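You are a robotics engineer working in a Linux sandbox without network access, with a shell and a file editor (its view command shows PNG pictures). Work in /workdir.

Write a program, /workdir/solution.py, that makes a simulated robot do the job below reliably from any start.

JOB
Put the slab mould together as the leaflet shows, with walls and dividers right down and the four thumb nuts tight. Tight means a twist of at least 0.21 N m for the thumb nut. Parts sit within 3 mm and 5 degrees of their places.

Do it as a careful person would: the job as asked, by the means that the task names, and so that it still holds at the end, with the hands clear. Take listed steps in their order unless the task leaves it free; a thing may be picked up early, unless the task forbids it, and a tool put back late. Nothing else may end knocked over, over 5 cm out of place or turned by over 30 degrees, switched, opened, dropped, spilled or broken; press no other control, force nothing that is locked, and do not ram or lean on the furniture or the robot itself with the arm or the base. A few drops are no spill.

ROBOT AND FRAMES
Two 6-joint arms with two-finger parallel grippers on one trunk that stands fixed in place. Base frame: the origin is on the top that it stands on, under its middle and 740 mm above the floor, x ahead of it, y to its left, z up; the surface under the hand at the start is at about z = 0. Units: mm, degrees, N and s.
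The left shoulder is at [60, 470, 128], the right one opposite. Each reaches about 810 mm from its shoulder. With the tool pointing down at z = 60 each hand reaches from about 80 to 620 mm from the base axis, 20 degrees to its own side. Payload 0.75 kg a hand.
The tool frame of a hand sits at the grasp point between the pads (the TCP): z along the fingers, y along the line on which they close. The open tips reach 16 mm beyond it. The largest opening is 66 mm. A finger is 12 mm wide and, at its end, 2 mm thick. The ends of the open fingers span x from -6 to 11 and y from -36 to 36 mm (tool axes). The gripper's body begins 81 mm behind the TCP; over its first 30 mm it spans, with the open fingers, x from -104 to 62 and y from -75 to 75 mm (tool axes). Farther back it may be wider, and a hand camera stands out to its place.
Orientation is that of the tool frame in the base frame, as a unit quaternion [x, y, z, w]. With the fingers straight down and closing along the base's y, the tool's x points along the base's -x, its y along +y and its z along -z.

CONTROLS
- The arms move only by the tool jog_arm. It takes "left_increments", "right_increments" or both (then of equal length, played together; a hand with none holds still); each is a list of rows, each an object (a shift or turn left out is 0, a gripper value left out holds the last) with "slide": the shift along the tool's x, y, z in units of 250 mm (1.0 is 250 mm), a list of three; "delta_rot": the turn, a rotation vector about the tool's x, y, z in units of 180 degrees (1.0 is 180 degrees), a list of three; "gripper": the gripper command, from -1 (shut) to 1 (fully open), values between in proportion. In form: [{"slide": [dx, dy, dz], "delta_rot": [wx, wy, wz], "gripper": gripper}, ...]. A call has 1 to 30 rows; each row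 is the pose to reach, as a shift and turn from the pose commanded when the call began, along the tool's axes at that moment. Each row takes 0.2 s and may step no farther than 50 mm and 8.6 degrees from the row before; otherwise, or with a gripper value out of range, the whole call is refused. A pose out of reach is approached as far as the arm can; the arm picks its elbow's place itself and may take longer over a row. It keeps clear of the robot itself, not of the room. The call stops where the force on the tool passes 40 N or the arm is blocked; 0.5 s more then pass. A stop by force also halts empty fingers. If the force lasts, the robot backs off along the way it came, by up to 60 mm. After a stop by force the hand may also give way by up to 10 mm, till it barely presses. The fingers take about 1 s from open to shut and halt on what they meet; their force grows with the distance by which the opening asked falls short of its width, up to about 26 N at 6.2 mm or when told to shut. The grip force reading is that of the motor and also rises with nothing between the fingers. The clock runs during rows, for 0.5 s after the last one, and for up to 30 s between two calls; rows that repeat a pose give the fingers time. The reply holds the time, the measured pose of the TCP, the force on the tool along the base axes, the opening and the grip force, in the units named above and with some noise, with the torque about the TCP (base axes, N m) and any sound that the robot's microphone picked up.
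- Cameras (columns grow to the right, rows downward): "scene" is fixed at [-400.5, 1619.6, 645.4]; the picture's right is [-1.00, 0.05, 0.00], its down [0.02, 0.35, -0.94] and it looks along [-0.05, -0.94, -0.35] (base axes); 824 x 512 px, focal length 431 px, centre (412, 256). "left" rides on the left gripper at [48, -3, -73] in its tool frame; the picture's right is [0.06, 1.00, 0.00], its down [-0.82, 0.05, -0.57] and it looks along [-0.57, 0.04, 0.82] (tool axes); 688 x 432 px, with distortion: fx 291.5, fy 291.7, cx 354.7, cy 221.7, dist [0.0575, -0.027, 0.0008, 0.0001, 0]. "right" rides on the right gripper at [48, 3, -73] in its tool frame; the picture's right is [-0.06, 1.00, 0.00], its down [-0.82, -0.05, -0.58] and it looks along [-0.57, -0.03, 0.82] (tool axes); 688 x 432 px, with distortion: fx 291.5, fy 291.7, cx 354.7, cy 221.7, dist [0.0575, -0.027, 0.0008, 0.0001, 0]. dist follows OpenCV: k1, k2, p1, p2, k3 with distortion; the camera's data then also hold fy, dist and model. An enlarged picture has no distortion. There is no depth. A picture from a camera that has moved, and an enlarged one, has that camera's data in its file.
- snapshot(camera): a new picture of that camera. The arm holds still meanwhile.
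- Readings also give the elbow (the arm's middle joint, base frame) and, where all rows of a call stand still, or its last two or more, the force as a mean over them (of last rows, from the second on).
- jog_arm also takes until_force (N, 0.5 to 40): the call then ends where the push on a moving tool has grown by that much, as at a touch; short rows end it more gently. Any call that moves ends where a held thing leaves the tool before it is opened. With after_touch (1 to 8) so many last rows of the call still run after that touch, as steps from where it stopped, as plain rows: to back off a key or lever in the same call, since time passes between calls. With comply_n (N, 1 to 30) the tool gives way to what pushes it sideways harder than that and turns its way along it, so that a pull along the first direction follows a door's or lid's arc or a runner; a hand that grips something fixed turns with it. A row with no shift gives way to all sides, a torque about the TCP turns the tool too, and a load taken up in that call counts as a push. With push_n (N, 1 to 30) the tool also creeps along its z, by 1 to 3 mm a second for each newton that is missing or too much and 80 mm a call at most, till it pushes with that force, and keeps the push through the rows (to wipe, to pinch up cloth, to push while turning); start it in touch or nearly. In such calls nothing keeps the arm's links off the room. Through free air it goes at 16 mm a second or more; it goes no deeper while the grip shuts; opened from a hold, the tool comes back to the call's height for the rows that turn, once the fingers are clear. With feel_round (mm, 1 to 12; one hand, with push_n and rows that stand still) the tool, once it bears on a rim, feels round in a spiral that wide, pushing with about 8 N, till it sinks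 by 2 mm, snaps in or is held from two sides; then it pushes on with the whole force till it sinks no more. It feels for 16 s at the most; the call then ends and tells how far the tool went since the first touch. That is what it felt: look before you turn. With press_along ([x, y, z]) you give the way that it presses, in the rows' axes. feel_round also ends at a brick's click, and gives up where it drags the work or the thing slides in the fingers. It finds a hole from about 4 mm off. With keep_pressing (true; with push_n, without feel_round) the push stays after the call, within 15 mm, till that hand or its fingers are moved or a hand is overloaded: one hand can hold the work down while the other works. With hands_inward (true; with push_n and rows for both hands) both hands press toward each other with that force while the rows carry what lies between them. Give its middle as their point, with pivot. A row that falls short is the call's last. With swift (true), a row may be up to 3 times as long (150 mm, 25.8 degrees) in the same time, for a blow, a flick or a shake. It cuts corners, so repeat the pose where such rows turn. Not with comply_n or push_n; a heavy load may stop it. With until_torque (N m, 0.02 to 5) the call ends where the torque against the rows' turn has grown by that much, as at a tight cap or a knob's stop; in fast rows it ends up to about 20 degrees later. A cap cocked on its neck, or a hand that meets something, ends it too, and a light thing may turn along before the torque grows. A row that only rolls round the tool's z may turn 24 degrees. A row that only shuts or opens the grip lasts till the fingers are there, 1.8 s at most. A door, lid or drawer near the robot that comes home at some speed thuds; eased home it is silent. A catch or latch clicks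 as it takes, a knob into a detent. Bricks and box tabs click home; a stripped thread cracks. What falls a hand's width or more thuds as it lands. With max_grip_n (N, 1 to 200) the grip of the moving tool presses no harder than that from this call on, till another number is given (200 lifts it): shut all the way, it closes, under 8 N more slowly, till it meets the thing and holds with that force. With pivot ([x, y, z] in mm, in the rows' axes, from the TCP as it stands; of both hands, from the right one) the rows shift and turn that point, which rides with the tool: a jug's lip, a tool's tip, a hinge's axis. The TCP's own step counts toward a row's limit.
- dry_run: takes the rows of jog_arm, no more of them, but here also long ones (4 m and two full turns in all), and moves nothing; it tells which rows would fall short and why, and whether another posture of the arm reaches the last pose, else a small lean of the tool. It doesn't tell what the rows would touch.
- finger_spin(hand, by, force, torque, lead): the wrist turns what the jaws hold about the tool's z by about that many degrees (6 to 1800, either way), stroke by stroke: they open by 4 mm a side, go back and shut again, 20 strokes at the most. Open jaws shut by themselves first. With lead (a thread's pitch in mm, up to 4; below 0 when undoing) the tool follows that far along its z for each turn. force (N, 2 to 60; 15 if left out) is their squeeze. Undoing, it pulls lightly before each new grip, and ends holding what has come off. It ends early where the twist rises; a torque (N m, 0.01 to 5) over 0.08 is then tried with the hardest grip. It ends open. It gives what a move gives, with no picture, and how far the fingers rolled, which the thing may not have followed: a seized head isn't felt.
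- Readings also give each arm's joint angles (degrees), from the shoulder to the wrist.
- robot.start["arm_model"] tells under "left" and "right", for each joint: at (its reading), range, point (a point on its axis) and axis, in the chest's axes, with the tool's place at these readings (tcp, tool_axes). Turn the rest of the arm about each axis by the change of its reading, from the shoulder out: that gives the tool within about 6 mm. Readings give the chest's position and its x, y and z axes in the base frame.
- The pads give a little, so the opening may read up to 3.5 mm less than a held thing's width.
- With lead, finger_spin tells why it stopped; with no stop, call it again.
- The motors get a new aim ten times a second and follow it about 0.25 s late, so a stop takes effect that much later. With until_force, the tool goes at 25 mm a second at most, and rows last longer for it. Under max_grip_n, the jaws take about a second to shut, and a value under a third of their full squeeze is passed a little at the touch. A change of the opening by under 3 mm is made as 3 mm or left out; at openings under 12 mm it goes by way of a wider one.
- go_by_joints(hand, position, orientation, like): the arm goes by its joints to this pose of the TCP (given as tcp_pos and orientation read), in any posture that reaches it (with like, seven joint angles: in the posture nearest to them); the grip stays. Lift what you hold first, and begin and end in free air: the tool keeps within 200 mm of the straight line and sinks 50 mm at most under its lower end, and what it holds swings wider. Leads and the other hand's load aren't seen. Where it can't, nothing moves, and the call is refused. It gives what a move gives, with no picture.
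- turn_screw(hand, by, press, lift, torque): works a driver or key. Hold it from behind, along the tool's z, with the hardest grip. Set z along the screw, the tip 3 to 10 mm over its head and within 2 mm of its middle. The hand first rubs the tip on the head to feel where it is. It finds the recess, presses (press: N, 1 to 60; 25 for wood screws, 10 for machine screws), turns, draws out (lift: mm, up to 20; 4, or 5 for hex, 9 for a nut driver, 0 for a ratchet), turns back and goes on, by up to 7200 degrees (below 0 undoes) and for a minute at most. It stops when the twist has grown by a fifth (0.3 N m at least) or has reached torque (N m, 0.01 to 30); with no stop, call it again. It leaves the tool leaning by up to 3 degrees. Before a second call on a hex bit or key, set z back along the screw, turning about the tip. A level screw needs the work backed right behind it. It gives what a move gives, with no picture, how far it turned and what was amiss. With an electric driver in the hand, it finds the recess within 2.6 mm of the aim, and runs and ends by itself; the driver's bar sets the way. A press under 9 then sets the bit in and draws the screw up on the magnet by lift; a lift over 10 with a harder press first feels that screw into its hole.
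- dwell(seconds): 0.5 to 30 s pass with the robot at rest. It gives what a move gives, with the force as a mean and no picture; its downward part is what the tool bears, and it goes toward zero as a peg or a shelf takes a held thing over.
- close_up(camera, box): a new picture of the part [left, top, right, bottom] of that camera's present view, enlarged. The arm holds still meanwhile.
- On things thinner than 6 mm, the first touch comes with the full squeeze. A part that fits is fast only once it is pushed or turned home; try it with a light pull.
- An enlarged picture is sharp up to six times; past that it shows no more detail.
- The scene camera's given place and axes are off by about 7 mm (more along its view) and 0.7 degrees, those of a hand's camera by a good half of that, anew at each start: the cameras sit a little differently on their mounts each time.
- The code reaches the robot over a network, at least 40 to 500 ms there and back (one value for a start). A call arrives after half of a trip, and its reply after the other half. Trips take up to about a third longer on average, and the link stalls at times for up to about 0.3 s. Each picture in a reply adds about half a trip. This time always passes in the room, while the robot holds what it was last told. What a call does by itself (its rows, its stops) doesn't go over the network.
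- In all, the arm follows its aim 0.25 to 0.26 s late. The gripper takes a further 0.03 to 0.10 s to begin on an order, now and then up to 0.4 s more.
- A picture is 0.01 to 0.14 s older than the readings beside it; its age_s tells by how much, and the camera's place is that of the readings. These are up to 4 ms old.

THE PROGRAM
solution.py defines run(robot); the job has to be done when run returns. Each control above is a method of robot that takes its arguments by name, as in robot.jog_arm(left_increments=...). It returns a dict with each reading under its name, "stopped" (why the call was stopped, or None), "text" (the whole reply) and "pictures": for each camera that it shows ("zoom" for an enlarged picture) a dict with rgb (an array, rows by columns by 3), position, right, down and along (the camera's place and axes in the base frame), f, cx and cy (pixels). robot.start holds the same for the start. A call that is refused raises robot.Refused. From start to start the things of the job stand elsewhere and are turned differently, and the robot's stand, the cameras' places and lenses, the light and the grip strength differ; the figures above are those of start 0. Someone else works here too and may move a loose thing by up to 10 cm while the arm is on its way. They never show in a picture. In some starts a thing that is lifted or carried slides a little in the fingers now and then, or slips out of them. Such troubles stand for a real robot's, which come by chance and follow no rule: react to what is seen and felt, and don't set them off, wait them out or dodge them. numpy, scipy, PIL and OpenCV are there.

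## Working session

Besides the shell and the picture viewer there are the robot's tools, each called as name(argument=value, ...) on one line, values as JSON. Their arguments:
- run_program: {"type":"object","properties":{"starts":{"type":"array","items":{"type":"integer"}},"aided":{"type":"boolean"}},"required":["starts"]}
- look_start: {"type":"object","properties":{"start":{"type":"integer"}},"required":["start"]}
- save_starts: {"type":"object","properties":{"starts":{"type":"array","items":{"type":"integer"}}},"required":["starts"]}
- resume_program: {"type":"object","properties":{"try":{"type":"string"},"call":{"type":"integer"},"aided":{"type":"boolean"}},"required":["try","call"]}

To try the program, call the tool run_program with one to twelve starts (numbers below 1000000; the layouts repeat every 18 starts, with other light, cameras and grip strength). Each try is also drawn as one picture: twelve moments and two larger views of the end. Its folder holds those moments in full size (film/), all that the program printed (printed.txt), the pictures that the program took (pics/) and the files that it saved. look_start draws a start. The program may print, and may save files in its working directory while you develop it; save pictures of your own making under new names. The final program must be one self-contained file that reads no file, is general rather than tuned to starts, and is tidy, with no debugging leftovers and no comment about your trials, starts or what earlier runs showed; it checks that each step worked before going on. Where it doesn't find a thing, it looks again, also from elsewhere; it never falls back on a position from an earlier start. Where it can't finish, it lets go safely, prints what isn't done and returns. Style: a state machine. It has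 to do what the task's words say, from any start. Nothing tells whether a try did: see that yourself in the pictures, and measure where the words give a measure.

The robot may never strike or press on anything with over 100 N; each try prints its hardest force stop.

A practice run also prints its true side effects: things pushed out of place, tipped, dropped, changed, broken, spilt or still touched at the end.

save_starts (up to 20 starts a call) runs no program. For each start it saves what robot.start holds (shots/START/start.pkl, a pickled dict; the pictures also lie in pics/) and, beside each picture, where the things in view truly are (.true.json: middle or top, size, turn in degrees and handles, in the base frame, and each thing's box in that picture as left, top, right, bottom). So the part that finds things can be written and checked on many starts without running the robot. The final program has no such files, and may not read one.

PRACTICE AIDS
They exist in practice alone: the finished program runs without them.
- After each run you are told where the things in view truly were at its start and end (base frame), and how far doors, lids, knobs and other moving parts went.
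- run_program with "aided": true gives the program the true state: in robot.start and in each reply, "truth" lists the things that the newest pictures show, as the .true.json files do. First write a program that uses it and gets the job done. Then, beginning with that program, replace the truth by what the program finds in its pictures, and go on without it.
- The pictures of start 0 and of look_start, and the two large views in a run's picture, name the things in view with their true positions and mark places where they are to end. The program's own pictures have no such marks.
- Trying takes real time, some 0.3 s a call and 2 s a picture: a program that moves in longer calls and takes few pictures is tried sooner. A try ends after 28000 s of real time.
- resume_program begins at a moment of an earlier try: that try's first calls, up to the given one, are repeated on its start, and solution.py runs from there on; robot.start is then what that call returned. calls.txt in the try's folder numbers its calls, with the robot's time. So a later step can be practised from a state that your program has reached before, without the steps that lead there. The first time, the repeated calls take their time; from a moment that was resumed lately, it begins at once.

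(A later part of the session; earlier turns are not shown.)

```bash
cd /workdir && cat src/d_arm.py src/f_room.py
```

```text
# ---------------------------------------------------------------------------- the arms

FULL_OPENING = 66.0
TOUCH = 22.0
SLIDE = 8.0
JOINT_PLAY = np.array([0.28, 1.45, 0.95, 0.32, 0.55, 0.38])
SAG = np.array([0, -0.3, -0.2, 0, 0, 0])
PINCH = np.array([2.5, 0.0, 8.0])
HAND_BALLS = np.array([
    (0, 0, -5, 24), (0, 30, -45, 32), (0, -30, -45, 32), (0, 42, -98, 38), (0, -42, -98, 38),
    (45, 0, -88, 27), (-42, 0, -105, 36), (-76, 0, -108, 34), (0, 0, -145, 45), (0, 0, -200, 45)], float)


class Trouble(Exception):
    """A step did not work."""


class Lost(Trouble):
    """The pictures do not show a thing where it should be."""


class Slipped(Trouble):
    """A part has left the fingers."""


class Blocked(Trouble):
    """There is no free way to a pose."""


@dataclass
class Load:
    """A part in a hand, with its pose in the tool frame and the hand's pose when it was taken."""
    shape: Shape
    grip: np.ndarray
    source: np.ndarray = None


class Linkage:
    """An arm's geometry, and the errors by which its hand lies off its joint readings."""

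    # Joint offsets, shift of the foot, sag of three joints, shift and tilt of the tool.
    ERROR_SPREAD = np.array([1, .5, .4, 2.5, 1.3, 2.5, 3.5, 3.5, 1.2, .4, .4, .2, .4, .4, .6, .2, .2])

    def __init__(self, model, chest):
        used = [0, 1, 3, 4, 5, 6]
        points = np.array(model["point"])[used]
        self.limits = np.array(model["range"])[used]
        self.mirror = np.sign(model["axis"][0][2])
        self.shoulder = points[1] + np.round(chest)
        upper = points[2] - points[1]
        self.upper, self.fore = norm(upper), norm(points[4] - points[2])
        self.hand = norm(model["tcp"] - points[4])
        self.crank = angle_between(upper, Z) * np.sign(upper @ np.cross(model["axis"][1], Z)) - model["at"][1]
        self.errors = np.zeros(len(self.ERROR_SPREAD))

    def elbow(self, q):
        return self.shoulder + self.upper * (turn_z(self.mirror * q[0]) @ turn_y(q[1] + self.crank))[:, 2]

    def forward(self, q):
        """The tool pose that the robot reads at these joint angles."""
        fore = turn_z(self.mirror * q[0]) @ turn_y(q[1] + q[2])
        tool = fore @ turn_z(self.mirror * q[3]) @ turn_y(q[4]) @ turn_z(self.mirror * q[5])
        return pose(self.elbow(q) + self.fore * fore[:, 2] + self.hand * tool[:, 2], tool)

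    def wrist(self, frame):
        return frame[:3, 3] - self.hand * frame[:3, 2]

    def stretch(self, frame):
        """How far the wrist is from being out of reach."""
        return self.upper + self.fore - norm(self.wrist(frame) - self.shoulder)

    def backward(self, frame):
        way = self.wrist(frame) - self.shoulder
        cosine = (way @ way - self.upper ** 2 - self.fore ** 2) / (2 * self.upper * self.fore)
        bend = np.arccos(np.clip(cosine, -1, 1))
        lean = angle_between(way, Z) - np.arctan2(self.fore * np.sin(bend), self.upper + self.fore * np.cos(bend)) / DEG
        r = (turn_z(heading(way)) @ turn_y(lean + bend / DEG)).T @ frame[:3, :3]
        return np.array([self.mirror * heading(way), lean - self.crank, bend / DEG + self.crank,
                         self.mirror * heading(r[:, 2]), angle_between(r[:, 2], Z),
                         self.mirror * heading(r[2] * (-1, 1, 0))])

    def _bent(self, q, errors):
        slopes = np.sin(np.array([q[1] + self.crank, q[1] + q[2], q[1] + q[2] + q[4]]) * DEG)
        levers = np.cumsum((slopes * (self.upper, self.fore, self.hand))[::-1])[::-1] / 400
        result = errors[:6].copy()
        result[[1, 2, 4]] += errors[9:12] * levers
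        return result

    def true_pose(self, q, errors=None):
        errors = self.errors if errors is None else errors
        tool = pose(errors[12:15], rot([*errors[15:17], 0]))
        return pose(errors[6:9]) @ self.forward(q + self._bent(q, errors)) @ tool

    def joints(self, frame):
        """The joint readings at which the hand truly has this pose."""
        tool = pose(self.errors[12:15], rot([*self.errors[15:17], 0]))
        q = self.backward(pose(-self.errors[6:9]) @ frame @ inv(tool))
        return q - self._bent(q, self.errors)

    def allows(self, q, margin=4):
        inside = np.all((q > self.limits[:, 0] + margin) & (q < self.limits[:, 1] - margin))
        return inside and q[2] > self.crank + 6 + margin and q[4] > 8 + margin

    def strain(self, frame):
        """0 for a comfortable pose, more near the arm's limits, infinite beyond them."""
        if self.stretch(frame) < 3:
            return np.inf
        q = self.joints(frame)
        if not self.allows(q, 7):
            return np.inf
        excess = [(45 - q[2]) / 8, (35 - q[4]) / 12, (q[4] - 110) / 8, (abs(q[5]) - 150) / 12, (q[2] - 140) / 12]
        return float(np.sum(np.maximum(excess, 0) ** 2))

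    def balls(self, frame):
        """Balls (x, y, z, radius) that fill the hand and the forearm."""
        wrist, elbow = self.wrist(frame), self.elbow(self.backward(frame))
        forearm = wrist + np.linspace(0.15, 1, 6)[:, None] * (elbow - wrist)
        return np.vstack([np.c_[apply(frame, HAND_BALLS[:, :3]), HAND_BALLS[:, 3]], np.c_[forearm, np.full(6, 42)]])

    def route(self, start, goal):
        """Poses along the straight way of the joints, eased in and out."""
        a, b = self.joints(start), self.joints(goal)
        way = difference(goal, start)
        count = int(max(norm(way[:3]) / 32, norm(way[3:]) / 6, abs(b - a).max() / 12)) + 2
        share = np.linspace(0, 1, count + 1)[1:]
        return [self.true_pose(a + t * (b - a)) for t in share - 0.05 * np.sin(2 * np.pi * share)]


class Arm:
    """One arm: moves to true poses in spite of its joints' friction, and takes pictures."""

    def __init__(self, robot, side):
        self.robot, self.side, self.partner = robot, side, None
        self.links = Linkage(robot.start["arm_model"][side], robot.start["chest position"])
        self.read(robot.start)
        self.aim = self.q.copy()
        self.rest_lag, self.adrift = np.zeros(6), False
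        picture = robot.start["pictures"][side]
        axes = np.array([picture["right"], picture["down"], picture["along"]]).T
        self.eye = inv(self.links.forward(self.q)) @ pose(picture["position"], rot(rotvec(axes)))
        self.nominal_eye, self.lens = self.eye, View(picture, self.eye)
        self.sign = np.sign(self.links.shoulder[1])
        self.park = pose((290, self.sign * 350, 230), hand_axes(-self.sign * 30))
        self.load = None

    def take(self, reply):
        self.read(reply)
        self.partner.read(reply)

    def read(self, reply):
        keys = ("tcp_pos", "orientation", "joint angles", "wrist_torque", "gripper_width")
        position, orientation, angles, self.torque, self.opening = (reply[f"{self.side}_{key}"] for key in keys)
        self.posture = {"position": list(position), "orientation": list(orientation), "like": list(angles)}
        self.q = self.links.backward(pose(position, quat_matrix(orientation)))

    @property
    def pose(self):
        return self.links.true_pose(self.q)

    def tucked(self, frame):
        """The pose with the same bearing from the shoulder, but drawn in as far as the parking pose."""
        q = self.links.joints(self.park)
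        q[[0, 5]] = self.links.joints(frame)[[0, 5]]
        return self.links.true_pose(q)

    def resume(self, reply, aims):
        """Takes over after the robot has ended a call early and moved the commanded pose to the tool."""
        self.adrift = True
        if "on the row's line" in reply["text"]:
            line = np.vstack([np.linspace(a, b, 12) for a, b in zip(aims, aims[1:])])
            here, frames = self.links.forward(self.q), [self.links.forward(aim) for aim in line]
            self.aim = line[np.argmin([norm((frame - here)[:3, 3]) for frame in frames])]
        else:
            self.aim, self.rest_lag = self.q + SAG, SAG.copy()

    def realign(self):
        """Commands the present pose outright: rows count from the commanded pose, which a stop leaves uncertain."""
        self.adrift = False
        with suppress(self.robot.Refused):
            reply = self.robot.go_by_joints(hand=self.side, **self.posture)
            self.aim, self.rest_lag = self.q, SAG.copy()
            self.take(reply)

    def next_row(self, last, aim):
        """The joint angles for one row on the way to an aim, and whether that is the whole way."""
        most_turn = 23 if np.array_equal(aim[:5], last[:5]) else 8.3
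        for parts in itertools.count(1):
            row = last + (aim - last) / parts
            step = inv(self.links.forward(last)) @ self.links.forward(row)
            if norm(step[:3, 3]) < 46 and norm(rotvec(step)) < most_turn:
                return row, int(parts == 1)

    def play(self, aims, opening=None, **options):
        """Commands these joint angles row by row; tells whether all rows were played."""
        while len(aims):
            start = inv(self.links.forward(self.aim))
            rows, played = [], [self.aim]
            while len(aims) and len(rows) < 30:
                reached, whole = self.next_row(played[-1], aims[0])
                relative, aims = start @ self.links.forward(reached), aims[whole:]
                rows.append({"slide": (relative[:3, 3] / 250).tolist(), "delta_rot": (rotvec(relative) / 180).tolist()})
                if opening is not None:
                    rows[-1]["gripper"] = 2 * min(opening / FULL_OPENING, 1) - 1
                played.append(reached)
                if norm(rotvec(relative)) > 155:
                    break
            reply = self.robot.jog_arm(**{self.side + "_increments": rows}, **options)
            self.aim = played[-1]
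            self.take(reply)
            if reply["stopped"] or "out of reach" in reply["text"]:
                self.resume(reply, played)
                if "left the tool" in reply["text"]:
                    raise Slipped("a part slipped out of the fingers")
                return False
        return True

    def follow(self, poses, opening=None, free=True, **options):
        """Moves through true poses; each joint's aim leads by what its friction holds it back."""
        path = np.array([self.q] + [self.links.joints(frame) for frame in poses])
        lag, anchor, aims = self.aim - self.q, self.q.copy(), []
        way = np.zeros(6)
        for q in path[1:]:
            turning = abs(q - anchor) > 0.04
            way = np.where(turning, np.sign(q - anchor), way)
            anchor = np.where(turning, q, anchor)
            aims.append(q + np.where(way == 0, lag, self.rest_lag + way * JOINT_PLAY / 2))
        before = self.q
        arrived = self.play(aims, opening, **options)
        if free:
            if not arrived:
                raise Trouble(f"the {self.side} arm was stopped on its way")
            lag = self.aim - self.q
            sliding = (way != 0) & (abs(self.q - before) > 0.5)
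            self.rest_lag += sliding * (lag - way * JOINT_PLAY / 2 - self.rest_lag) / 2
        return arrived

    def line(self, *goals, step=12.0, opening=None, free=True, **options):
        """Straight moves through the goals."""
        start, poses = self.pose, []
        for goal in goals:
            if not self.links.allows(self.links.joints(goal), 1):
                raise Trouble(f"a pose is out of the {self.side} arm's reach")
            way = difference(goal, start)
            count = int(max(norm(way[:3]) / step, norm(way[3:]) / min(step / 2, 6))) + 1
            poses += [nudged(start, way * (i + 1) / count) for i in range(count)]
            start = goal
        return self.follow(poses, opening, free, **options)

    def swung(self, shift, yaw, point):
        """The hand's pose when the wrist alone shifts a point sideways and turns it about the vertical."""
        frame = self.pose
        wrist = self.links.wrist(frame)
        lever = point - wrist
        miss = np.asarray(shift)[:2] - np.cross(Z * yaw * DEG, lever)[:2]
        turn = rot([-miss[1] / lever[2] / DEG, miss[0] / lever[2] / DEG, yaw])
        return pose(wrist - turn @ wrist, turn) @ frame

    def slopes(self, point):
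        """How a tool point shifts, and the hand turns about the vertical, per degree of each joint."""
        frames = [self.links.true_pose(self.q + 0.1 * step) @ pose(point) for step in np.eye(6)]
        return 10 * np.array([difference(frame, self.pose @ pose(point))[[0, 1, 2, 5]] for frame in frames]).T

    def steer(self, goal, point, lever, within=0.3):
        """Lines a tool point up so that dip() brings it to the goal, and with it the ends of a lever.

        Small steps only make a joint stick and jump, so each correction takes a run-up from one side.
        """
        joints, run_up = [0, 1, 4, 5], np.array([0.4, 0, 0.9, 0.8])
        lag, landings = (self.rest_lag + JOINT_PLAY / 3)[joints], np.ones(4)
        scale = np.array([1, 1, 1, lever * DEG])
        for attempt in range(10):
            slopes = self.slopes(point)[:, joints] * scale[:, None]
            way = difference(goal @ pose(point), self.pose @ pose(point))[[0, 1, 2, 5]] * scale
            step = np.linalg.solve(slopes, way) * (run_up > 0)
            if abs(step).max() > 12:
                raise Trouble(f"the {self.side} hand cannot be steered at this pose")
            moving = norm(slopes, axis=0) * abs(step) > within + 0.04 * attempt
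            if not moving.any():
                break
            aims = np.tile(self.aim, (4, 1))
            aims[:, joints] = np.where(moving, self.q[joints] + step + lag, self.aim[joints])
            aims[:, joints] -= np.outer((1, 1, 0.4, 0), run_up * moving)
            self.play(list(aims))
            landings += moving
            lag += moving * ((self.aim - self.q)[joints] - lag) / (landings - 0.5)

    def before_dip(self, goal, point, height):
        """The pose from which the shoulder alone lowers a tool point by this height onto the goal."""
        q = self.links.joints(goal)
        radius = norm(apply(goal, point)[:2] - self.links.shoulder[:2])
        return self.links.true_pose(q - np.eye(6)[1] * height / radius / DEG)

    def dip(self, goal, point):
        """Lowers a tool point to the goal's level by the shoulder, which moves smoothly while the rest stays put."""
        depth = apply(self.pose, point)[2] - apply(goal, point)[2]
        end = self.aim.copy()
        end[1] = self.q[1] - depth / self.slopes(point)[2, 1] + self.rest_lag[1] + JOINT_PLAY[1] / 2
        self.play(list(np.linspace(self.aim, end, 4 + int(abs(depth) / 2))[1:]))

    def wiggle(self, point, radius, lever):
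        """Circles a point by the wrist alone and keeps up the push; the ends of a lever get their own turn."""
        turns = np.linspace(0, 4 * np.pi, 17)[1:]
        poses = [self.swung(radius * min(t / 5, 1) * np.array([np.cos(t), np.sin(t)]),
                            0.6 * radius / lever / DEG * np.sin(1.5 * t), point) for t in turns]
        self.follow([*poses, self.pose], free=False)

    def roll(self, angle, step=20.0, **options):
        """Turns the hand about its own axis, clockwise as seen from the wrist, by the last joint alone."""
        turns = np.linspace(0, angle * self.links.mirror, int(abs(angle) / step) + 2)[1:]
        return self.play([self.aim + turn * np.eye(6)[5] for turn in turns], **options)

    def relax(self):
        """Takes the strain off the joints, so that the hand neither creeps on nor leans on anything."""
        self.play([self.q + self.rest_lag])

    def grip(self, opening):
        """Opens or shuts the fingers; they get another go if a stop halts them."""
        for _ in range(3):
            if self.play([self.aim, self.aim], opening):
                break

    def holds(self, shape):
        """Whether the shut fingers stand as far apart as this part is thick."""
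        return 0.975 * shape.size[1] - 2.8 < self.opening < shape.size[1] + 1.2

    def finger_cover(self, view):
        """The part of one of this hand's pictures that its own fingers cover."""
        cover = np.zeros_like(view.blind)
        corners = [(-27, 7, -55), *FINGER[1:4], (18, 22, -32), (24, 24, -44), (24, 60, -44), (10, 60, -70)]
        for side in (1, -1):
            points = np.array([(x, side * (self.opening / 2 + y), z) for x, y, z in corners])
            cv2.fillPoly(cover, [view.project(apply(view.pose @ inv(self.eye), points)).astype(np.int32)], 1)
        return cv2.dilate(cover, np.ones((9, 9), np.uint8))

    def lens_at(self, frame):
        """What the camera would take in with the hand at this pose."""
        self.lens.pose = frame @ self.eye
        self.lens.blind = self.finger_cover(self.lens)
        return self.lens

    def look(self, points=None, most=5.0):
        """A picture, enlarged to hold just these points if any are given."""
        box = None
        if points is not None:
            pixels = self.lens_at(self.pose).project(points)
            low, high, size = np.maximum(pixels.min(0), 0), np.minimum(pixels.max(0), self.lens.size), self.lens.size
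            zoom = min(most, *(size / np.maximum(high - low + 16, 1)))
            if zoom > 1.15:
                corner = np.clip((low + high - size / zoom) / 2, 0, size - size / zoom)
                box = [int(v) for v in (*corner, *(corner + size / zoom))]
        reply = self.robot.close_up(camera=self.side, box=box) if box else self.robot.snapshot(camera=self.side)
        view = View(next(iter(reply["pictures"].values())), self.pose @ self.eye)
        view.blind = self.finger_cover(view)
        return view

    def viewpoint(self, target, yaw, elevation, distance, off_axis=20):
        """The pose from which the camera sees the target that far from its axis, clear of the fingers."""
        sight = self.eye[:3, :3] @ rot(X * off_axis) @ Z
        axes = hand_axes(yaw, 90 - elevation - angle_between(sight, Z))
        return pose(target - axes @ (distance * sight + self.eye[:3, 3]), axes)

    def balls(self, frame, load=None):
        """Balls (x, y, z, radius) that fill the arm and what it carries, even if that slides down a little."""
        load = load or self.load
        if load is None:
            return self.links.balls(frame)
        x, _, z = load.shape.size / 2
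        rim = [(u, 0, v) for u in np.linspace(-x, x, 7) for v in (-z - SLIDE, z)]
        return np.vstack([self.links.balls(frame), np.c_[apply(frame @ load.grip, rim), np.full(len(rim), 8)]])

    def blocker(self, frame):
        """The hand as something that hides things from the other camera."""
        shape = Shape("hand", (1, 1, 1))
        half = self.opening / 2
        for side in (1, -1):
            for x0, x1, wide, z0, z1 in ((-7, 12, 8, 17, 2), (-15, 16, 17, 2, -20), (-27, 24, 32, -20, -81)):
                shape.box((x0, side * (half - 1), z0), (x1, side * (half + wide), z1))
        shape.box((-104, -75, -81), (62, 75, -240))
        return Body(frame, shape)


# ---------------------------------------------------------------------------- getting about

CRUISE = 92.0
MAST_RADIUS = 35.0


class Room:
    """What the arms have to keep clear of, and how they get from pose to pose."""

    def __init__(self, robot):
        self.arms = [Arm(robot, side) for side in ("left", "right")]
        self.arms[1].partner, self.arms[0].partner = self.arms
        self.leaflet = None

    def gap(self, balls, others=None):
        """How far these balls stay from the mast, the leaflet and the other balls."""
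        centres = balls[:, :3]
        gaps = norm(centres[:, :2], axis=1) - MAST_RADIUS
        if self.leaflet is not None:
            x, y, z = apply(inv(self.leaflet), centres).T
            gaps = np.minimum(gaps, np.max([0.589 * z - 0.808 * x, abs(y) - 215, z - 270], axis=0))
        if others is not None:
            apart = norm(centres[:, None] - others[:, :3], axis=2) - others[:, 3]
            gaps = np.minimum(gaps, apart.min(axis=1) - 10)
        return (gaps - balls[:, 3]).min()

    @staticmethod
    def lowest(balls):
        return (balls[:, 2] - balls[:, 3]).min()

    def aloft(self, arm, frame, load=None):
        """The pose straight above this one at which the arm clears all that stands on the table."""
        return raised(frame, max(CRUISE + 2 - self.lowest(arm.balls(frame, load)), 0))

    def way(self, arm, start, goal, others):
        """Poses that lead from start to goal clear of everything, or None."""
        margin = min(15, self.gap(arm.balls(start), others) - 3, self.gap(arm.balls(goal)) - 3)
        hump = arm.links.route(start, goal)
        hump = raised(hump[len(hump) // 2], 50)
        out, back = arm.tucked(start), arm.tucked(goal)
        for stops in ([], [hump], [back], [out], [raised(start, 60), raised(goal, 60)], [out, back],
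                      [raised(start, 40), out, back, raised(goal, 40)], [out, arm.park, back]):
            if all(np.isfinite(arm.links.strain(stop)) for stop in stops):
                stops = [start, *stops, goal]
                way = [frame for a, b in zip(stops, stops[1:]) for frame in arm.links.route(a, b)]
                if all(self.gap(balls, others) > margin and self.lowest(balls) > CRUISE - 4
                       for balls in map(arm.balls, way)):
                    return way
        return None

    def rise(self, arm):
        """Lifts the hand clear; where straight up is out of reach, it leans toward its parking pose."""
        high = self.aloft(arm, arm.pose)
        if high[2, 3] > arm.pose[2, 3] + 1:
            lean = difference(arm.park, high)
            goals = (self.aloft(arm, nudged(high, share * lean)) for share in np.arange(0, 1, 0.05))
            arm.line(next((goal for goal in goals if arm.links.allows(arm.links.joints(goal), 1)), arm.park))

    def travel(self, arm, goal, opening=None):
        """Up, across and down to the goal; the other arm makes room if it has to and is free."""
        end, other = self.aloft(arm, goal), arm.partner
        if not arm.links.allows(arm.links.joints(end), 1):
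            raise Trouble(f"a pose is out of the {arm.side} arm's reach")
        self.rise(arm)
        if arm.adrift:
            arm.realign()
        start = self.aloft(arm, arm.pose)
        way = self.way(arm, start, end, other.balls(other.pose))
        if way is None and not other.load and norm(difference(other.pose, other.park)) > 30:
            self.travel(other, other.park)
            way = self.way(arm, start, end, other.balls(other.pose))
        if way is None:
            raise Blocked(f"the {arm.side} arm's way is blocked")
        arm.follow(way, opening)
        if end[2, 3] > goal[2, 3] + 1:
            arm.line(goal)

    def put_back(self, arm):
        """Lowers what the hand holds to where it was taken from, as far as it goes, and lets go of it."""
        hand, foot = arm.load.source, apply(arm.load.grip, -Z * arm.load.shape.size[2] / 2)
        with suppress(Trouble):
            entry = raised(hand, 12 * (arm.load.shape in PLATES))
            self.travel(arm, arm.before_dip(entry, foot, 12))
            arm.steer(entry, foot, arm.load.shape.size[0] / 2)
            arm.dip(entry, foot)
            for _ in range(3):
                if arm.line(hand, step=2.5, free=False, until_force=TOUCH) and (arm.pose - hand)[2, 3] < 5:
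                    break
                arm.wiggle(apply(arm.pose, foot), 2.5, arm.load.shape.size[0] / 2)
        arm.grip(arm.opening + 18)
        arm.load = None

    def viewpoints(self, arm, target, yaw, elevation, distances, off_axis, others=None):
        """The poses at these distances from which the arm can look at a point, each with its strain."""
        for distance in distances:
            frame = arm.viewpoint(target, yaw, elevation, distance, off_axis)
            strain = arm.links.strain(frame)
            if strain < 12:
                balls = arm.balls(frame)
                if self.lowest(balls) > CRUISE + 2 and self.gap(balls, others) > 25:
                    yield strain, frame

    def face(self, arm, target, yaw, elevation, distance, off_axis=20):
        """Brings the camera as near as it can to this bearing, elevation and distance from a point."""
        choices = []
        for turn, tilt, scale in itertools.product((0, 20, -20, 45, -45, 80, -80), (0, 12, -12), (1, 0.85, 1.2)):
            cost = (turn / 25) ** 2 + (tilt / 10) ** 2 + (scale != 1)
            found = self.viewpoints(arm, target, yaw + turn, elevation + tilt, [distance * scale], off_axis)
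            choices += [(cost + strain, frame) for strain, frame in found]
        for _, frame in sorted(choices, key=first)[:8]:
            with suppress(Blocked):
                return self.travel(arm, frame, FULL_OPENING)
        raise Trouble(f"the {arm.side} arm has no place to look from")
```

```bash
cd /workdir && cat src/ff_stray.py src/g_cell.py src/hh_pick.py
```

```text
# ---------------------------------------------------------------------------- finding plates that have strayed

def colour_evidence(views, shape, lookalikes):
    """A map for each view: 1 for a plate's colour, -1 for the table or the stand, 0 where the plate may be hidden.

    The lookalikes are known solids of the same colour, each given by its corners.
    """
    warmths = [np.log((view.image[..., 0] + 8) / (view.image[..., 2] + 8)) for view in views]
    table = np.percentile(np.concatenate([warmth[view.blind == 0] for view, warmth in zip(views, warmths)]), 20)
    for view, warmth in zip(views, warmths):
        green = np.interp(greenness(view.image), (0.7, 1.2), (0, 1))
        pale, blue, orange = (np.interp(warmth - table, steps, values) * (1 - green) for steps, values in (
            ((0.13, 0.2, 0.5, 0.7), (0, 1, 1, 0)), ((-0.22, -0.1), (1, 0)), ((1.0, 1.25), (0, 1))))
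        own, ground = (pale, blue, green, orange)[PLATES.index(shape)], 1 - (pale + blue + green + orange)
        evidence = np.float32(own - ground - 0.15 * (1 - ground - own))
        for corners in lookalikes:
            cover = cv2.fillConvexPoly(0 * view.blind, cv2.convexHull(view.project(corners).astype(np.int32)), 1)
            evidence[(cover > 0) & (evidence > 0)] = 0.05
        evidence *= (view.blind == 0) * np.interp(view.image.max(axis=2), (20, 45), (0, 1))
        yield cv2.GaussianBlur(evidence, (0, 0), 1.5)


def colour_cover(views, evidence, shape, places):
    """How much of its own colour a plate covers at each place (x, y, z, roll, swing, yaw)."""
    axes, half = Rotation.from_euler("xyz", places[:, 3:], degrees=True).as_matrix(), shape.size / 2
    total = -200 * np.maximum(abs(axes[:, 2]) @ half - places[:, 2], 0)
    for (view, colours), (axis, count) in itertools.product(zip(views, evidence), enumerate((4, 34, 21))):
        steps = (np.arange(count) + 0.5)[:, None] * (1 / count, 0.618) % 1
        facing = np.sum(unit(view.pose[:3, 3] - places[:, :3]) * axes[..., axis], axis=1)
        middles = places[:, :3] + np.sign(facing)[:, None] * half[axis] * axes[..., axis]
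        points = middles[:, None] + np.insert(2 * steps - 1, axis, 0, 1) * half @ axes.transpose(0, 2, 1)
        pixels = np.float32(view.project(points.reshape(-1, 3)).reshape(len(places), -1, 2))
        area = abs(facing) * shape.size.prod() / shape.size[axis]
        total += area * cv2.remap(colours, pixels, None, cv2.INTER_LINEAR).mean(axis=1)
    return total


def plate_guesses(views, shape, near, lookalikes):
    """Poses near a pose at which a plate covers its colour, from swarms that start upright, leaning and flat."""
    random, evidence, found = np.random.default_rng(0), list(colour_evidence(views, shape, lookalikes)), []
    for roll, yaw in itertools.product((0, 45, -45, 90), (12, 45)):
        best = np.array([[*near[:2, 3], 45, roll, 0, heading(near[:3, 0])]])
        for scale in (1, *np.geomspace(0.4, 0.02, 14)):
            swarm = np.resize(best, (2000 if scale == 1 else 300, 6))
            swarm[len(best):] += random.normal(size=swarm[len(best):].shape) * (50, 50, 25, 20, 15, yaw) * scale
            scores = colour_cover(views, evidence, shape, swarm)
            best = swarm[np.argsort(-scores)[:15]]
        found.append((scores.max(), pose(best[0, :3], Rotation.from_euler("xyz", best[0, 3:], degrees=True).as_matrix())))
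    return [frame for _, frame in sorted(found, key=first, reverse=True)]


def match_plate(views, plate, guesses, blockers):
    """Fits a plate to the edges from each guess, either way round, and keeps the best; gives its support."""
    matches, shape = [], plate.shape
    turn_over = turned(180 * (Z if shape in WALLS else X))
    for guess, turn in itertools.product(guesses, (np.eye(4), turn_over)):
        plate.pose = guess @ turn
        if shape in WALLS or plate.pose[2, 2] > -0.5:
            for shift, roll, reach in ((6, 12, 20), (2, 4, 8)):
                spread = spread_of(plate.pose, shift, (roll, roll / 4, roll / 4), axes=plate.pose[:3, :3])
                fit = Fit(views, [plate], {plate: spread}, blockers).run(reach)
            matches.append((fit.support(plate, least=40 * len(views)), plate.pose))
    support, plate.pose = max(matches, key=first)
    return support


def find_plates(views, plates, mould, leaflet):
    """Fits each plate to the views, searching ever more widely where it does not fit; gives their supports."""
    supports = dict.fromkeys(plates, 0.0)
    variants = [turned(X * roll) for roll in (0, 15, -15, 30, -30)] + [pose(X * along) for along in (25, -25, 50, -50)]
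    for effort, plate in itertools.product(range(3), plates):
        if supports[plate] < 0.88:
            guesses = [plate.pose @ variant for variant in (variants if effort == 2 else variants[:1])]
            if effort == 1:
                alike = (plate.shape, LEAFLET, BASE if plate.shape is SIDE_WALL else None)
                lookalikes = [apply(body.pose @ place, shape.rows[::9, :3]) for body in (mould, leaflet)
                              for shape, place in body.parts if shape in alike]
                guesses += plate_guesses(views, plate.shape, plate.pose, lookalikes)
            supports[plate] = match_plate(views, plate, guesses, [mould, *(p for p in plates if p is not plate)])
    return supports


# ---------------------------------------------------------------------------- the first look round

SHARED_GROUND = np.array([270.0, 15.0, 0.0])


def survey_base(room, arm, base, sightings):
    """Looks at the base from three sides, and calibrates the arm's camera and joints by it."""
    middle, own = SHARED_GROUND + FLOOR * Z, []
    for yaw, elevation, distance in ((-65, 58, 370), (-25, 66, 300), (-110, 56, 310), (-70, 42, 320), (-45, 50, 380)):
        room.face(arm, middle, arm.sign * yaw, elevation, distance, off_axis=16)
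        own.append(Sighting(arm, arm.look(), base))
        if len(own) in (1, 3):
            arm.eye = arm.nominal_eye
            calibrate_eye(arm, [sighting.view for sighting in own])
        if not any(sighting.support > CONFIRMED for sighting in sightings + own):
            views = [sighting.reckoned() for sighting in own]
            base.pose = best_place(views, [base_probe()], SHARED_GROUND, 170, range(0, 180, 5))
        middle = apply(base.pose, Z * FLOOR)
        own[-1].match(12, 4, 60)
        calibrate(sightings + own)
        if len(own) >= 3:
            for sighting in own:
                sighting.match(4, 1, 24)
            if sum(sighting.support > CONFIRMED for sighting in own) >= 3:
                return own
    raise Trouble(f"the {arm.side} hand does not see the base")


def survey_leaflet(sightings, base):
    """The pose of the leaflet, which stands behind the base in the pictures of it."""
    views = [sighting.reckoned() for sighting in sightings if sighting.body is base]
    coarse = best_place(views, [leaflet_probe()], base.pose[:2, 3] + (250, 0), 130, range(-12, 13, 4))
    leaflet = Body(coarse, LEAFLET)
    fit = Fit(views, [leaflet], {leaflet: standing(coarse, 9, 3)}).run(24)
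    return flattened(leaflet.pose) if fit.support(leaflet, least=40) > 0.5 else coarse


def survey_stand(room, arm):
    """Finds the stand on the arm's side; gives its sightings."""
    ground, facing = SHARED_GROUND + (30, 300 * arm.sign, 0), 90 + 90 * arm.sign
    middle, stand, own = ground + 40 * Z, stand_body(np.eye(4)), []
    for yaw, elevation, distance in ((10, 75, 350), (100, 58, 290), (50, 66, 260), (-50, 66, 280), (150, 60, 320)):
        room.face(arm, middle, arm.sign * yaw, elevation, distance, off_axis=16)
        own.append(Sighting(arm, arm.look(), stand))
        views = [sighting.reckoned() for sighting in own]
        stand.pose = closest_place(views, STAND_PROBES, flat_pose(*ground, facing), 190)
        middle = apply(stand.pose, (0, 10, 40))
        if len(own) >= 3:
            for sighting in own:
                sighting.match(8, 2, 40)
            if sum(sighting.support > CONFIRMED for sighting in own) >= 2:
                return own
    raise Trouble(f"the {arm.side} hand does not see its stand")


def survey(room):
    """Calibrates both arms and finds the leaflet; gives the pose of the base and of each arm's stand."""
    base, stands, sightings = Body(np.eye(4), BASE), {}, []
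    for arm in room.arms:
        room.travel(arm, arm.park, FULL_OPENING)
    for arm in room.arms:
        sightings += survey_base(room, arm, base, sightings)
        room.leaflet = survey_leaflet(sightings, base)
        sightings += survey_stand(room, arm)
        stands[arm] = sightings[-1].body
        calibrate(sightings)
    for sighting in sightings:
        sighting.match(2, 0.5, 14)
    calibrate(sightings)
    room.leaflet = survey_leaflet(sightings, base)
    return base.pose, {arm: stand.pose for arm, stand in stands.items()}


def search_for(room, arm, body, probes):
    """Looks round, from several sides, for a thing that somebody has moved."""
    old, views = body.pose, []
    for yaw, elevation, distance in ((-50, 68, 360), (-100, 58, 340), (0, 62, 340), (60, 64, 320)):
        room.face(arm, old[:3, 3] + 30 * Z, arm.sign * yaw, elevation, distance, off_axis=16)
        views.append(arm.look())
        body.pose = closest_place(views, probes, old, 140)
        fit = Fit(views, [body], {body: standing(body.pose, 14, 4)}).run(48).run(18)
        if fit.support(body, least=60) > CONFIRMED:
            return flattened(body.pose)
    body.pose = old
    raise Trouble("a thing that was moved cannot be found")


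class Stand:
    """A stand and its plates, wherever they have come to lie, until they are seated in the mould."""

    def __init__(self, frame, mould):
        self.body, self.mould, self.disturbed = stand_body(frame), mould, False

    def pose_of(self, shape):
        return self.body.pose @ dict(self.body.parts)[shape]

    def holds(self, shape):
        return shape in dict(self.body.parts)

    def without(self, shape):
        return Body(self.body.pose, parts=[part for part in self.body.parts if part[0] is not shape])

    def give(self, shape):
        self.body = self.without(shape)

    def note(self, shape, frame):
        """Takes a plate to be at this pose."""
        self.body.parts = [*self.without(shape).parts, (shape, inv(self.body.pose) @ frame)]
        self.disturbed = True

    def locate(self, view, shape, slack):
        """The pose of a plate as this view shows it."""
        body, old, mould = self.body, self.body.pose, self.mould.whole()
        reach = np.clip(view.span(self.pose_of(shape)[:3, 3], slack), 12, 70)
        Fit([view], [body], {body: standing(old, slack / 3, slack / 8)}, [mould]).run(reach)
        plate = Body(self.pose_of(shape), shape)
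        spread = spread_of(plate.pose, (1.5, 0.5, 0.3), (0.5, 0.2, 0.3), axes=plate.pose[:3, :3])
        fit = Fit([view], [plate], {plate: spread}, [self.without(shape), mould]).run(12)
        if fit.support(plate, least=25) < CONFIRMED - 0.1:
            body.pose = old
            raise Lost(f"the {shape.name} is not where it was")
        body.pose = flattened(body.pose)
        return plate.pose

    def search(self, room, arm):
        """Looks for the stand as a whole."""
        probes = [probe for shape, probe in zip((LONG_DIVIDER, SHORT_DIVIDER), STAND_PROBES) if self.holds(shape)]
        self.body.pose = search_for(room, arm, self.body, probes)

    def search_plate(self, room, arm, shape):
        """Looks from several sides for a plate that has strayed, and at the plates that it may have pushed."""
        stray, views = Body(self.pose_of(shape), shape), []
        others = [Body(self.pose_of(other), other) for other, _ in self.without(shape).parts]
        plates = [stray, *(other for other in others if norm((other.pose - stray.pose)[:2, 3]) < 150)]
        for turn, elevation in ((60, 62), (-60, 62), (0, 75), (130, 60), (-130, 60), (30, 50), (-30, 50)):
            point = at_height(stray.pose, 30)[:3, 3]
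            with suppress(Trouble):
                room.face(arm, point, heading(point - arm.links.shoulder) + turn, elevation, 320, off_axis=16)
                views.append(arm.look())
            if len(views) >= 3:
                supports = find_plates(views[-4:], plates, self.mould.whole(), Body(room.leaflet, LEAFLET))
                for plate in (plate for plate in plates if supports[plate] > CONFIRMED):
                    turned_round = plate.shape in WALLS and plate.pose[:3, 0] @ self.pose_of(plate.shape)[:3, 0] < 0
                    self.note(plate.shape, plate.pose @ turned(Y * 180 * turned_round))
                if supports[stray] > CONFIRMED:
                    return
                stray.pose = self.pose_of(shape) if len(views) % 2 == 0 else stray.pose
        raise Lost(f"the {shape.name} cannot be found")


# ---------------------------------------------------------------------------- taking a plate

FINGER_DEPTH = 21.0


@dataclass
class Pick:
    """A way to take a plate and bring it to a goal: into its slot with some turn, or else to a better rest.

    As the fingers shut they bring the plate from its own pose into the stance, and then hold it with the grip.
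    """
    cost: float
    stance: np.ndarray
    grip: np.ndarray
    width: float
    goal: np.ndarray
    turn: np.ndarray = None
    clearance: float = 20.0

    @property
    def opening(self):
        return min(self.width + self.clearance, FULL_OPENING)

    def hand(self, plate, back=0.0):
        """The hand's pose at a plate, or that far back on its way there."""
        hand = self.stance @ inv(self.grip)
        return plate @ pose(-back * unit(hand[:3, 2] * (0, 1, 1))) @ hand


NO_PICK, cost_of = Pick(200, *[None] * 4), attrgetter("cost")


def pinch_grip(x, level, yaw, pitch):
    """The grip of a hand that comes down on a plate and pinches it at this place."""
    axes = hand_axes(yaw, pitch)
    return inv(pose(turn_z(yaw) @ (x, 0, level) - axes @ PINCH, axes))


def carrying_grips(shape):
    """The ways to pinch a plate at its upper edge, each with its cost; light ones also off their middle."""
    aside = {END_WALL: 42, LONG_DIVIDER: 14, SHORT_DIVIDER: 46}.get(shape, 0)
    for yaw, pitch, x in itertools.product((0, 180), (0, 10, -10, 20, -18, 32, 42), {0, aside, -aside}):
        grip = pinch_grip(x + pitch / 10, shape.size[2] / 2 - (13 if pitch < 25 else 9), yaw, pitch)
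        yield (pitch / 14) ** 2 + abs(x) / 8 + 5 * (pitch > 40), grip


def edge_picks(shape, plate, flip, goals):
    """Picks by the upper edge. The fingers may stand more upright than a leaning plate: they turn it as they shut."""
    (half, thick, high), frame = shape.size * (0.5, 1, 1), plate @ flip
    lean = heading((frame[2, 2], -frame[2, 1]))
    upright = frame @ turned(X * lean)
    upright = raised(upright, (abs(upright[2, 1:3]) - abs(frame[2, 1:3])) @ (thick, high) / 2)
    corner = np.array([0, np.copysign(thick, lean), high]) / 2
    for skew in (skew for skew in (0, 15, 28, 38) if 0 <= abs(lean) - skew < 66):
        width = (thick + FINGER_DEPTH * np.sin(skew * DEG)) / np.cos(skew * DEG)
        centred = corner * (0, width / thick, 1)
        stance = flip @ pose(corner) @ turned(X * np.copysign(skew, lean)) @ pose(-centred)
        cost = (skew / 16) ** 2 + 6 * (1 - flip[2, 2])
        for (more, grip), (goal, turn) in itertools.product(carrying_grips(shape), goals):
            yield Pick(cost + more, stance, grip, width, goal, turn)
        if shape in WALLS and abs(lean) > 15:
            for x, yaw, pitch in itertools.product(np.linspace(10 - half, half - 10, 9), (0, 180), (0, 25, -25)):
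                grip = pinch_grip(x, high / 2 - 13, yaw, pitch)
                yield Pick(cost + 12 + abs(x) / 100 + (pitch / 25) ** 2, stance, grip, width, upright)


def flat_picks(shape, plate, tray):
    """Picks across a wall that lies flat, to lay it on the stand's blocks where a finger can get under it."""
    face_up = turned(Z * 180 * (plate[2, 1] < 0))
    thick, high = shape.size[1:]
    for x, yaw, aside in itertools.product((0, 14, -14), (0, 180), (18, -18)):
        goal = tray @ pose((aside, -40, BLOCK_TOP + thick / 2), rot(X * 90)) @ face_up
        grip = pinch_grip(x, 8 - thick / 2, yaw, 0) @ turned(X * 90) @ face_up
        yield Pick(24 + abs(x) / 5, np.eye(4), grip, high, goal)


def reach_cost(room, arm, frame, load):
    """How hard it is for an arm to hold a load at this pose of the load, and high above it."""
    hand = frame @ inv(load.grip)
    cost = arm.links.strain(hand)
    if np.isfinite(cost):
        cost += arm.links.strain(room.aloft(arm, hand, load))
        cost += max(15 - room.gap(arm.links.balls(hand)), 0) ** 2 / 10
    return cost


def hindrance(pick, plate, scene):
    """The cost of what is in the hand's way: the tips must be free, the fingers' flanks may push things aside."""
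    half = pick.opening / 2
    rings = [((-3, 9), 16, ((half - 1.5, 1), (half + 1, 12), (half + 3.5, 1))),
             ((-5, 10), 7, ((half + 2.5, 2), (half + 5.5, 0.4))), ((-9, 12), -5, ((half + 5, 2), (half + 11, 0.4))),
             ((-15, 16), -21, ((half + 10, 2), (half + 18, 1))), ((-24, 24), -42, ((half + 18, 3), (half + 33, 2))),
             ((-22, 22), -72, ((45, 20), (82, 20))), ((66,), -60, ((20, 20),)), ((-60, -110), -90, ((34, 20),)),
             ((0,), -145, ((52, 20),))]
    marks = np.array([(x, side * y, z, cost) for xs, z, ys in rings for x in xs for y, cost in ys for side in (1, -1)])
    return marks[:, 3] @ hidden(apply(pick.hand(plate), marks[:, :3]), pick.hand(plate, 5000)[:3, 3], scene)


def plan_plate(room, arm, stand, slot):
    """The cheapest pick for a slot's plate, however it stands or lies."""
    shape, plate, mould = slot.shape, stand.pose_of(slot.shape), stand.mould
    goals = [(mould.pose @ slot.pose @ turn, turn) for turn in (np.eye(4), HALF_TURN)[:1 + (shape not in WALLS)]]
    picks = list(edge_picks(shape, plate, np.eye(4), goals))
    if shape in WALLS:
        picks += edge_picks(shape, plate, turned(Y * 180), goals)
        picks += flat_picks(shape, plate, stand.body.pose) if abs(plate[2, 1]) > 0.7 else []
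    scene, best = [stand.without(shape), Body(stand.body.pose, GROUND), mould.whole()], NO_PICK
    for pick in sorted(picks, key=cost_of):
        if pick.cost < best.cost:
            ends = (plate @ pick.stance, pick.goal)
            pick.cost += sum(reach_cost(room, arm, frame, Load(shape, pick.grip)) for frame in ends)
        for narrowing in (0, 10):
            if pick.cost < best.cost:
                option = replace(pick, clearance=pick.clearance - narrowing)
                option.cost += narrowing / 5 + hindrance(option, plate, scene)
                best = min(best, option, key=cost_of)
    return best


def pinch_plate(arm, shape, plate, pick):
    """Brings the fingers in on both sides of a plate and shuts them."""
    hand = pick.hand(plate)
    arm.line(pick.hand(plate, 28), step=5, opening=pick.opening)
    if arm.line(hand, step=5, free=False, until_force=TOUCH):
        arm.grip(0)
    if not (arm.holds(shape) or shape.size[1] < arm.opening < pick.width + 1.2):
        arm.grip(pick.opening)
        arm.line(pick.hand(plate, 35), step=5, free=False)
        raise Lost(f"the {shape.name} is not between the fingers")
    arm.load = Load(shape, inv(arm.pose) @ hand @ pick.grip, arm.pose)


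def set_down(room, arm, goal):
    """Stands a wall up where it is, or carries a flat one to its goal, and lets go."""
    hand = goal @ inv(arm.load.grip)
    if tilt_of(goal) < 80:
        arm.line(raised(arm.pose, 10), raised(hand, 10), step=8, free=False)
    else:
        room.travel(arm, raised(hand, 15))
    arm.line(raised(hand, -3), step=4, free=False, until_force=TOUCH)
    arm.grip(arm.opening + 12)
    arm.load = None
    room.rise(arm)
```

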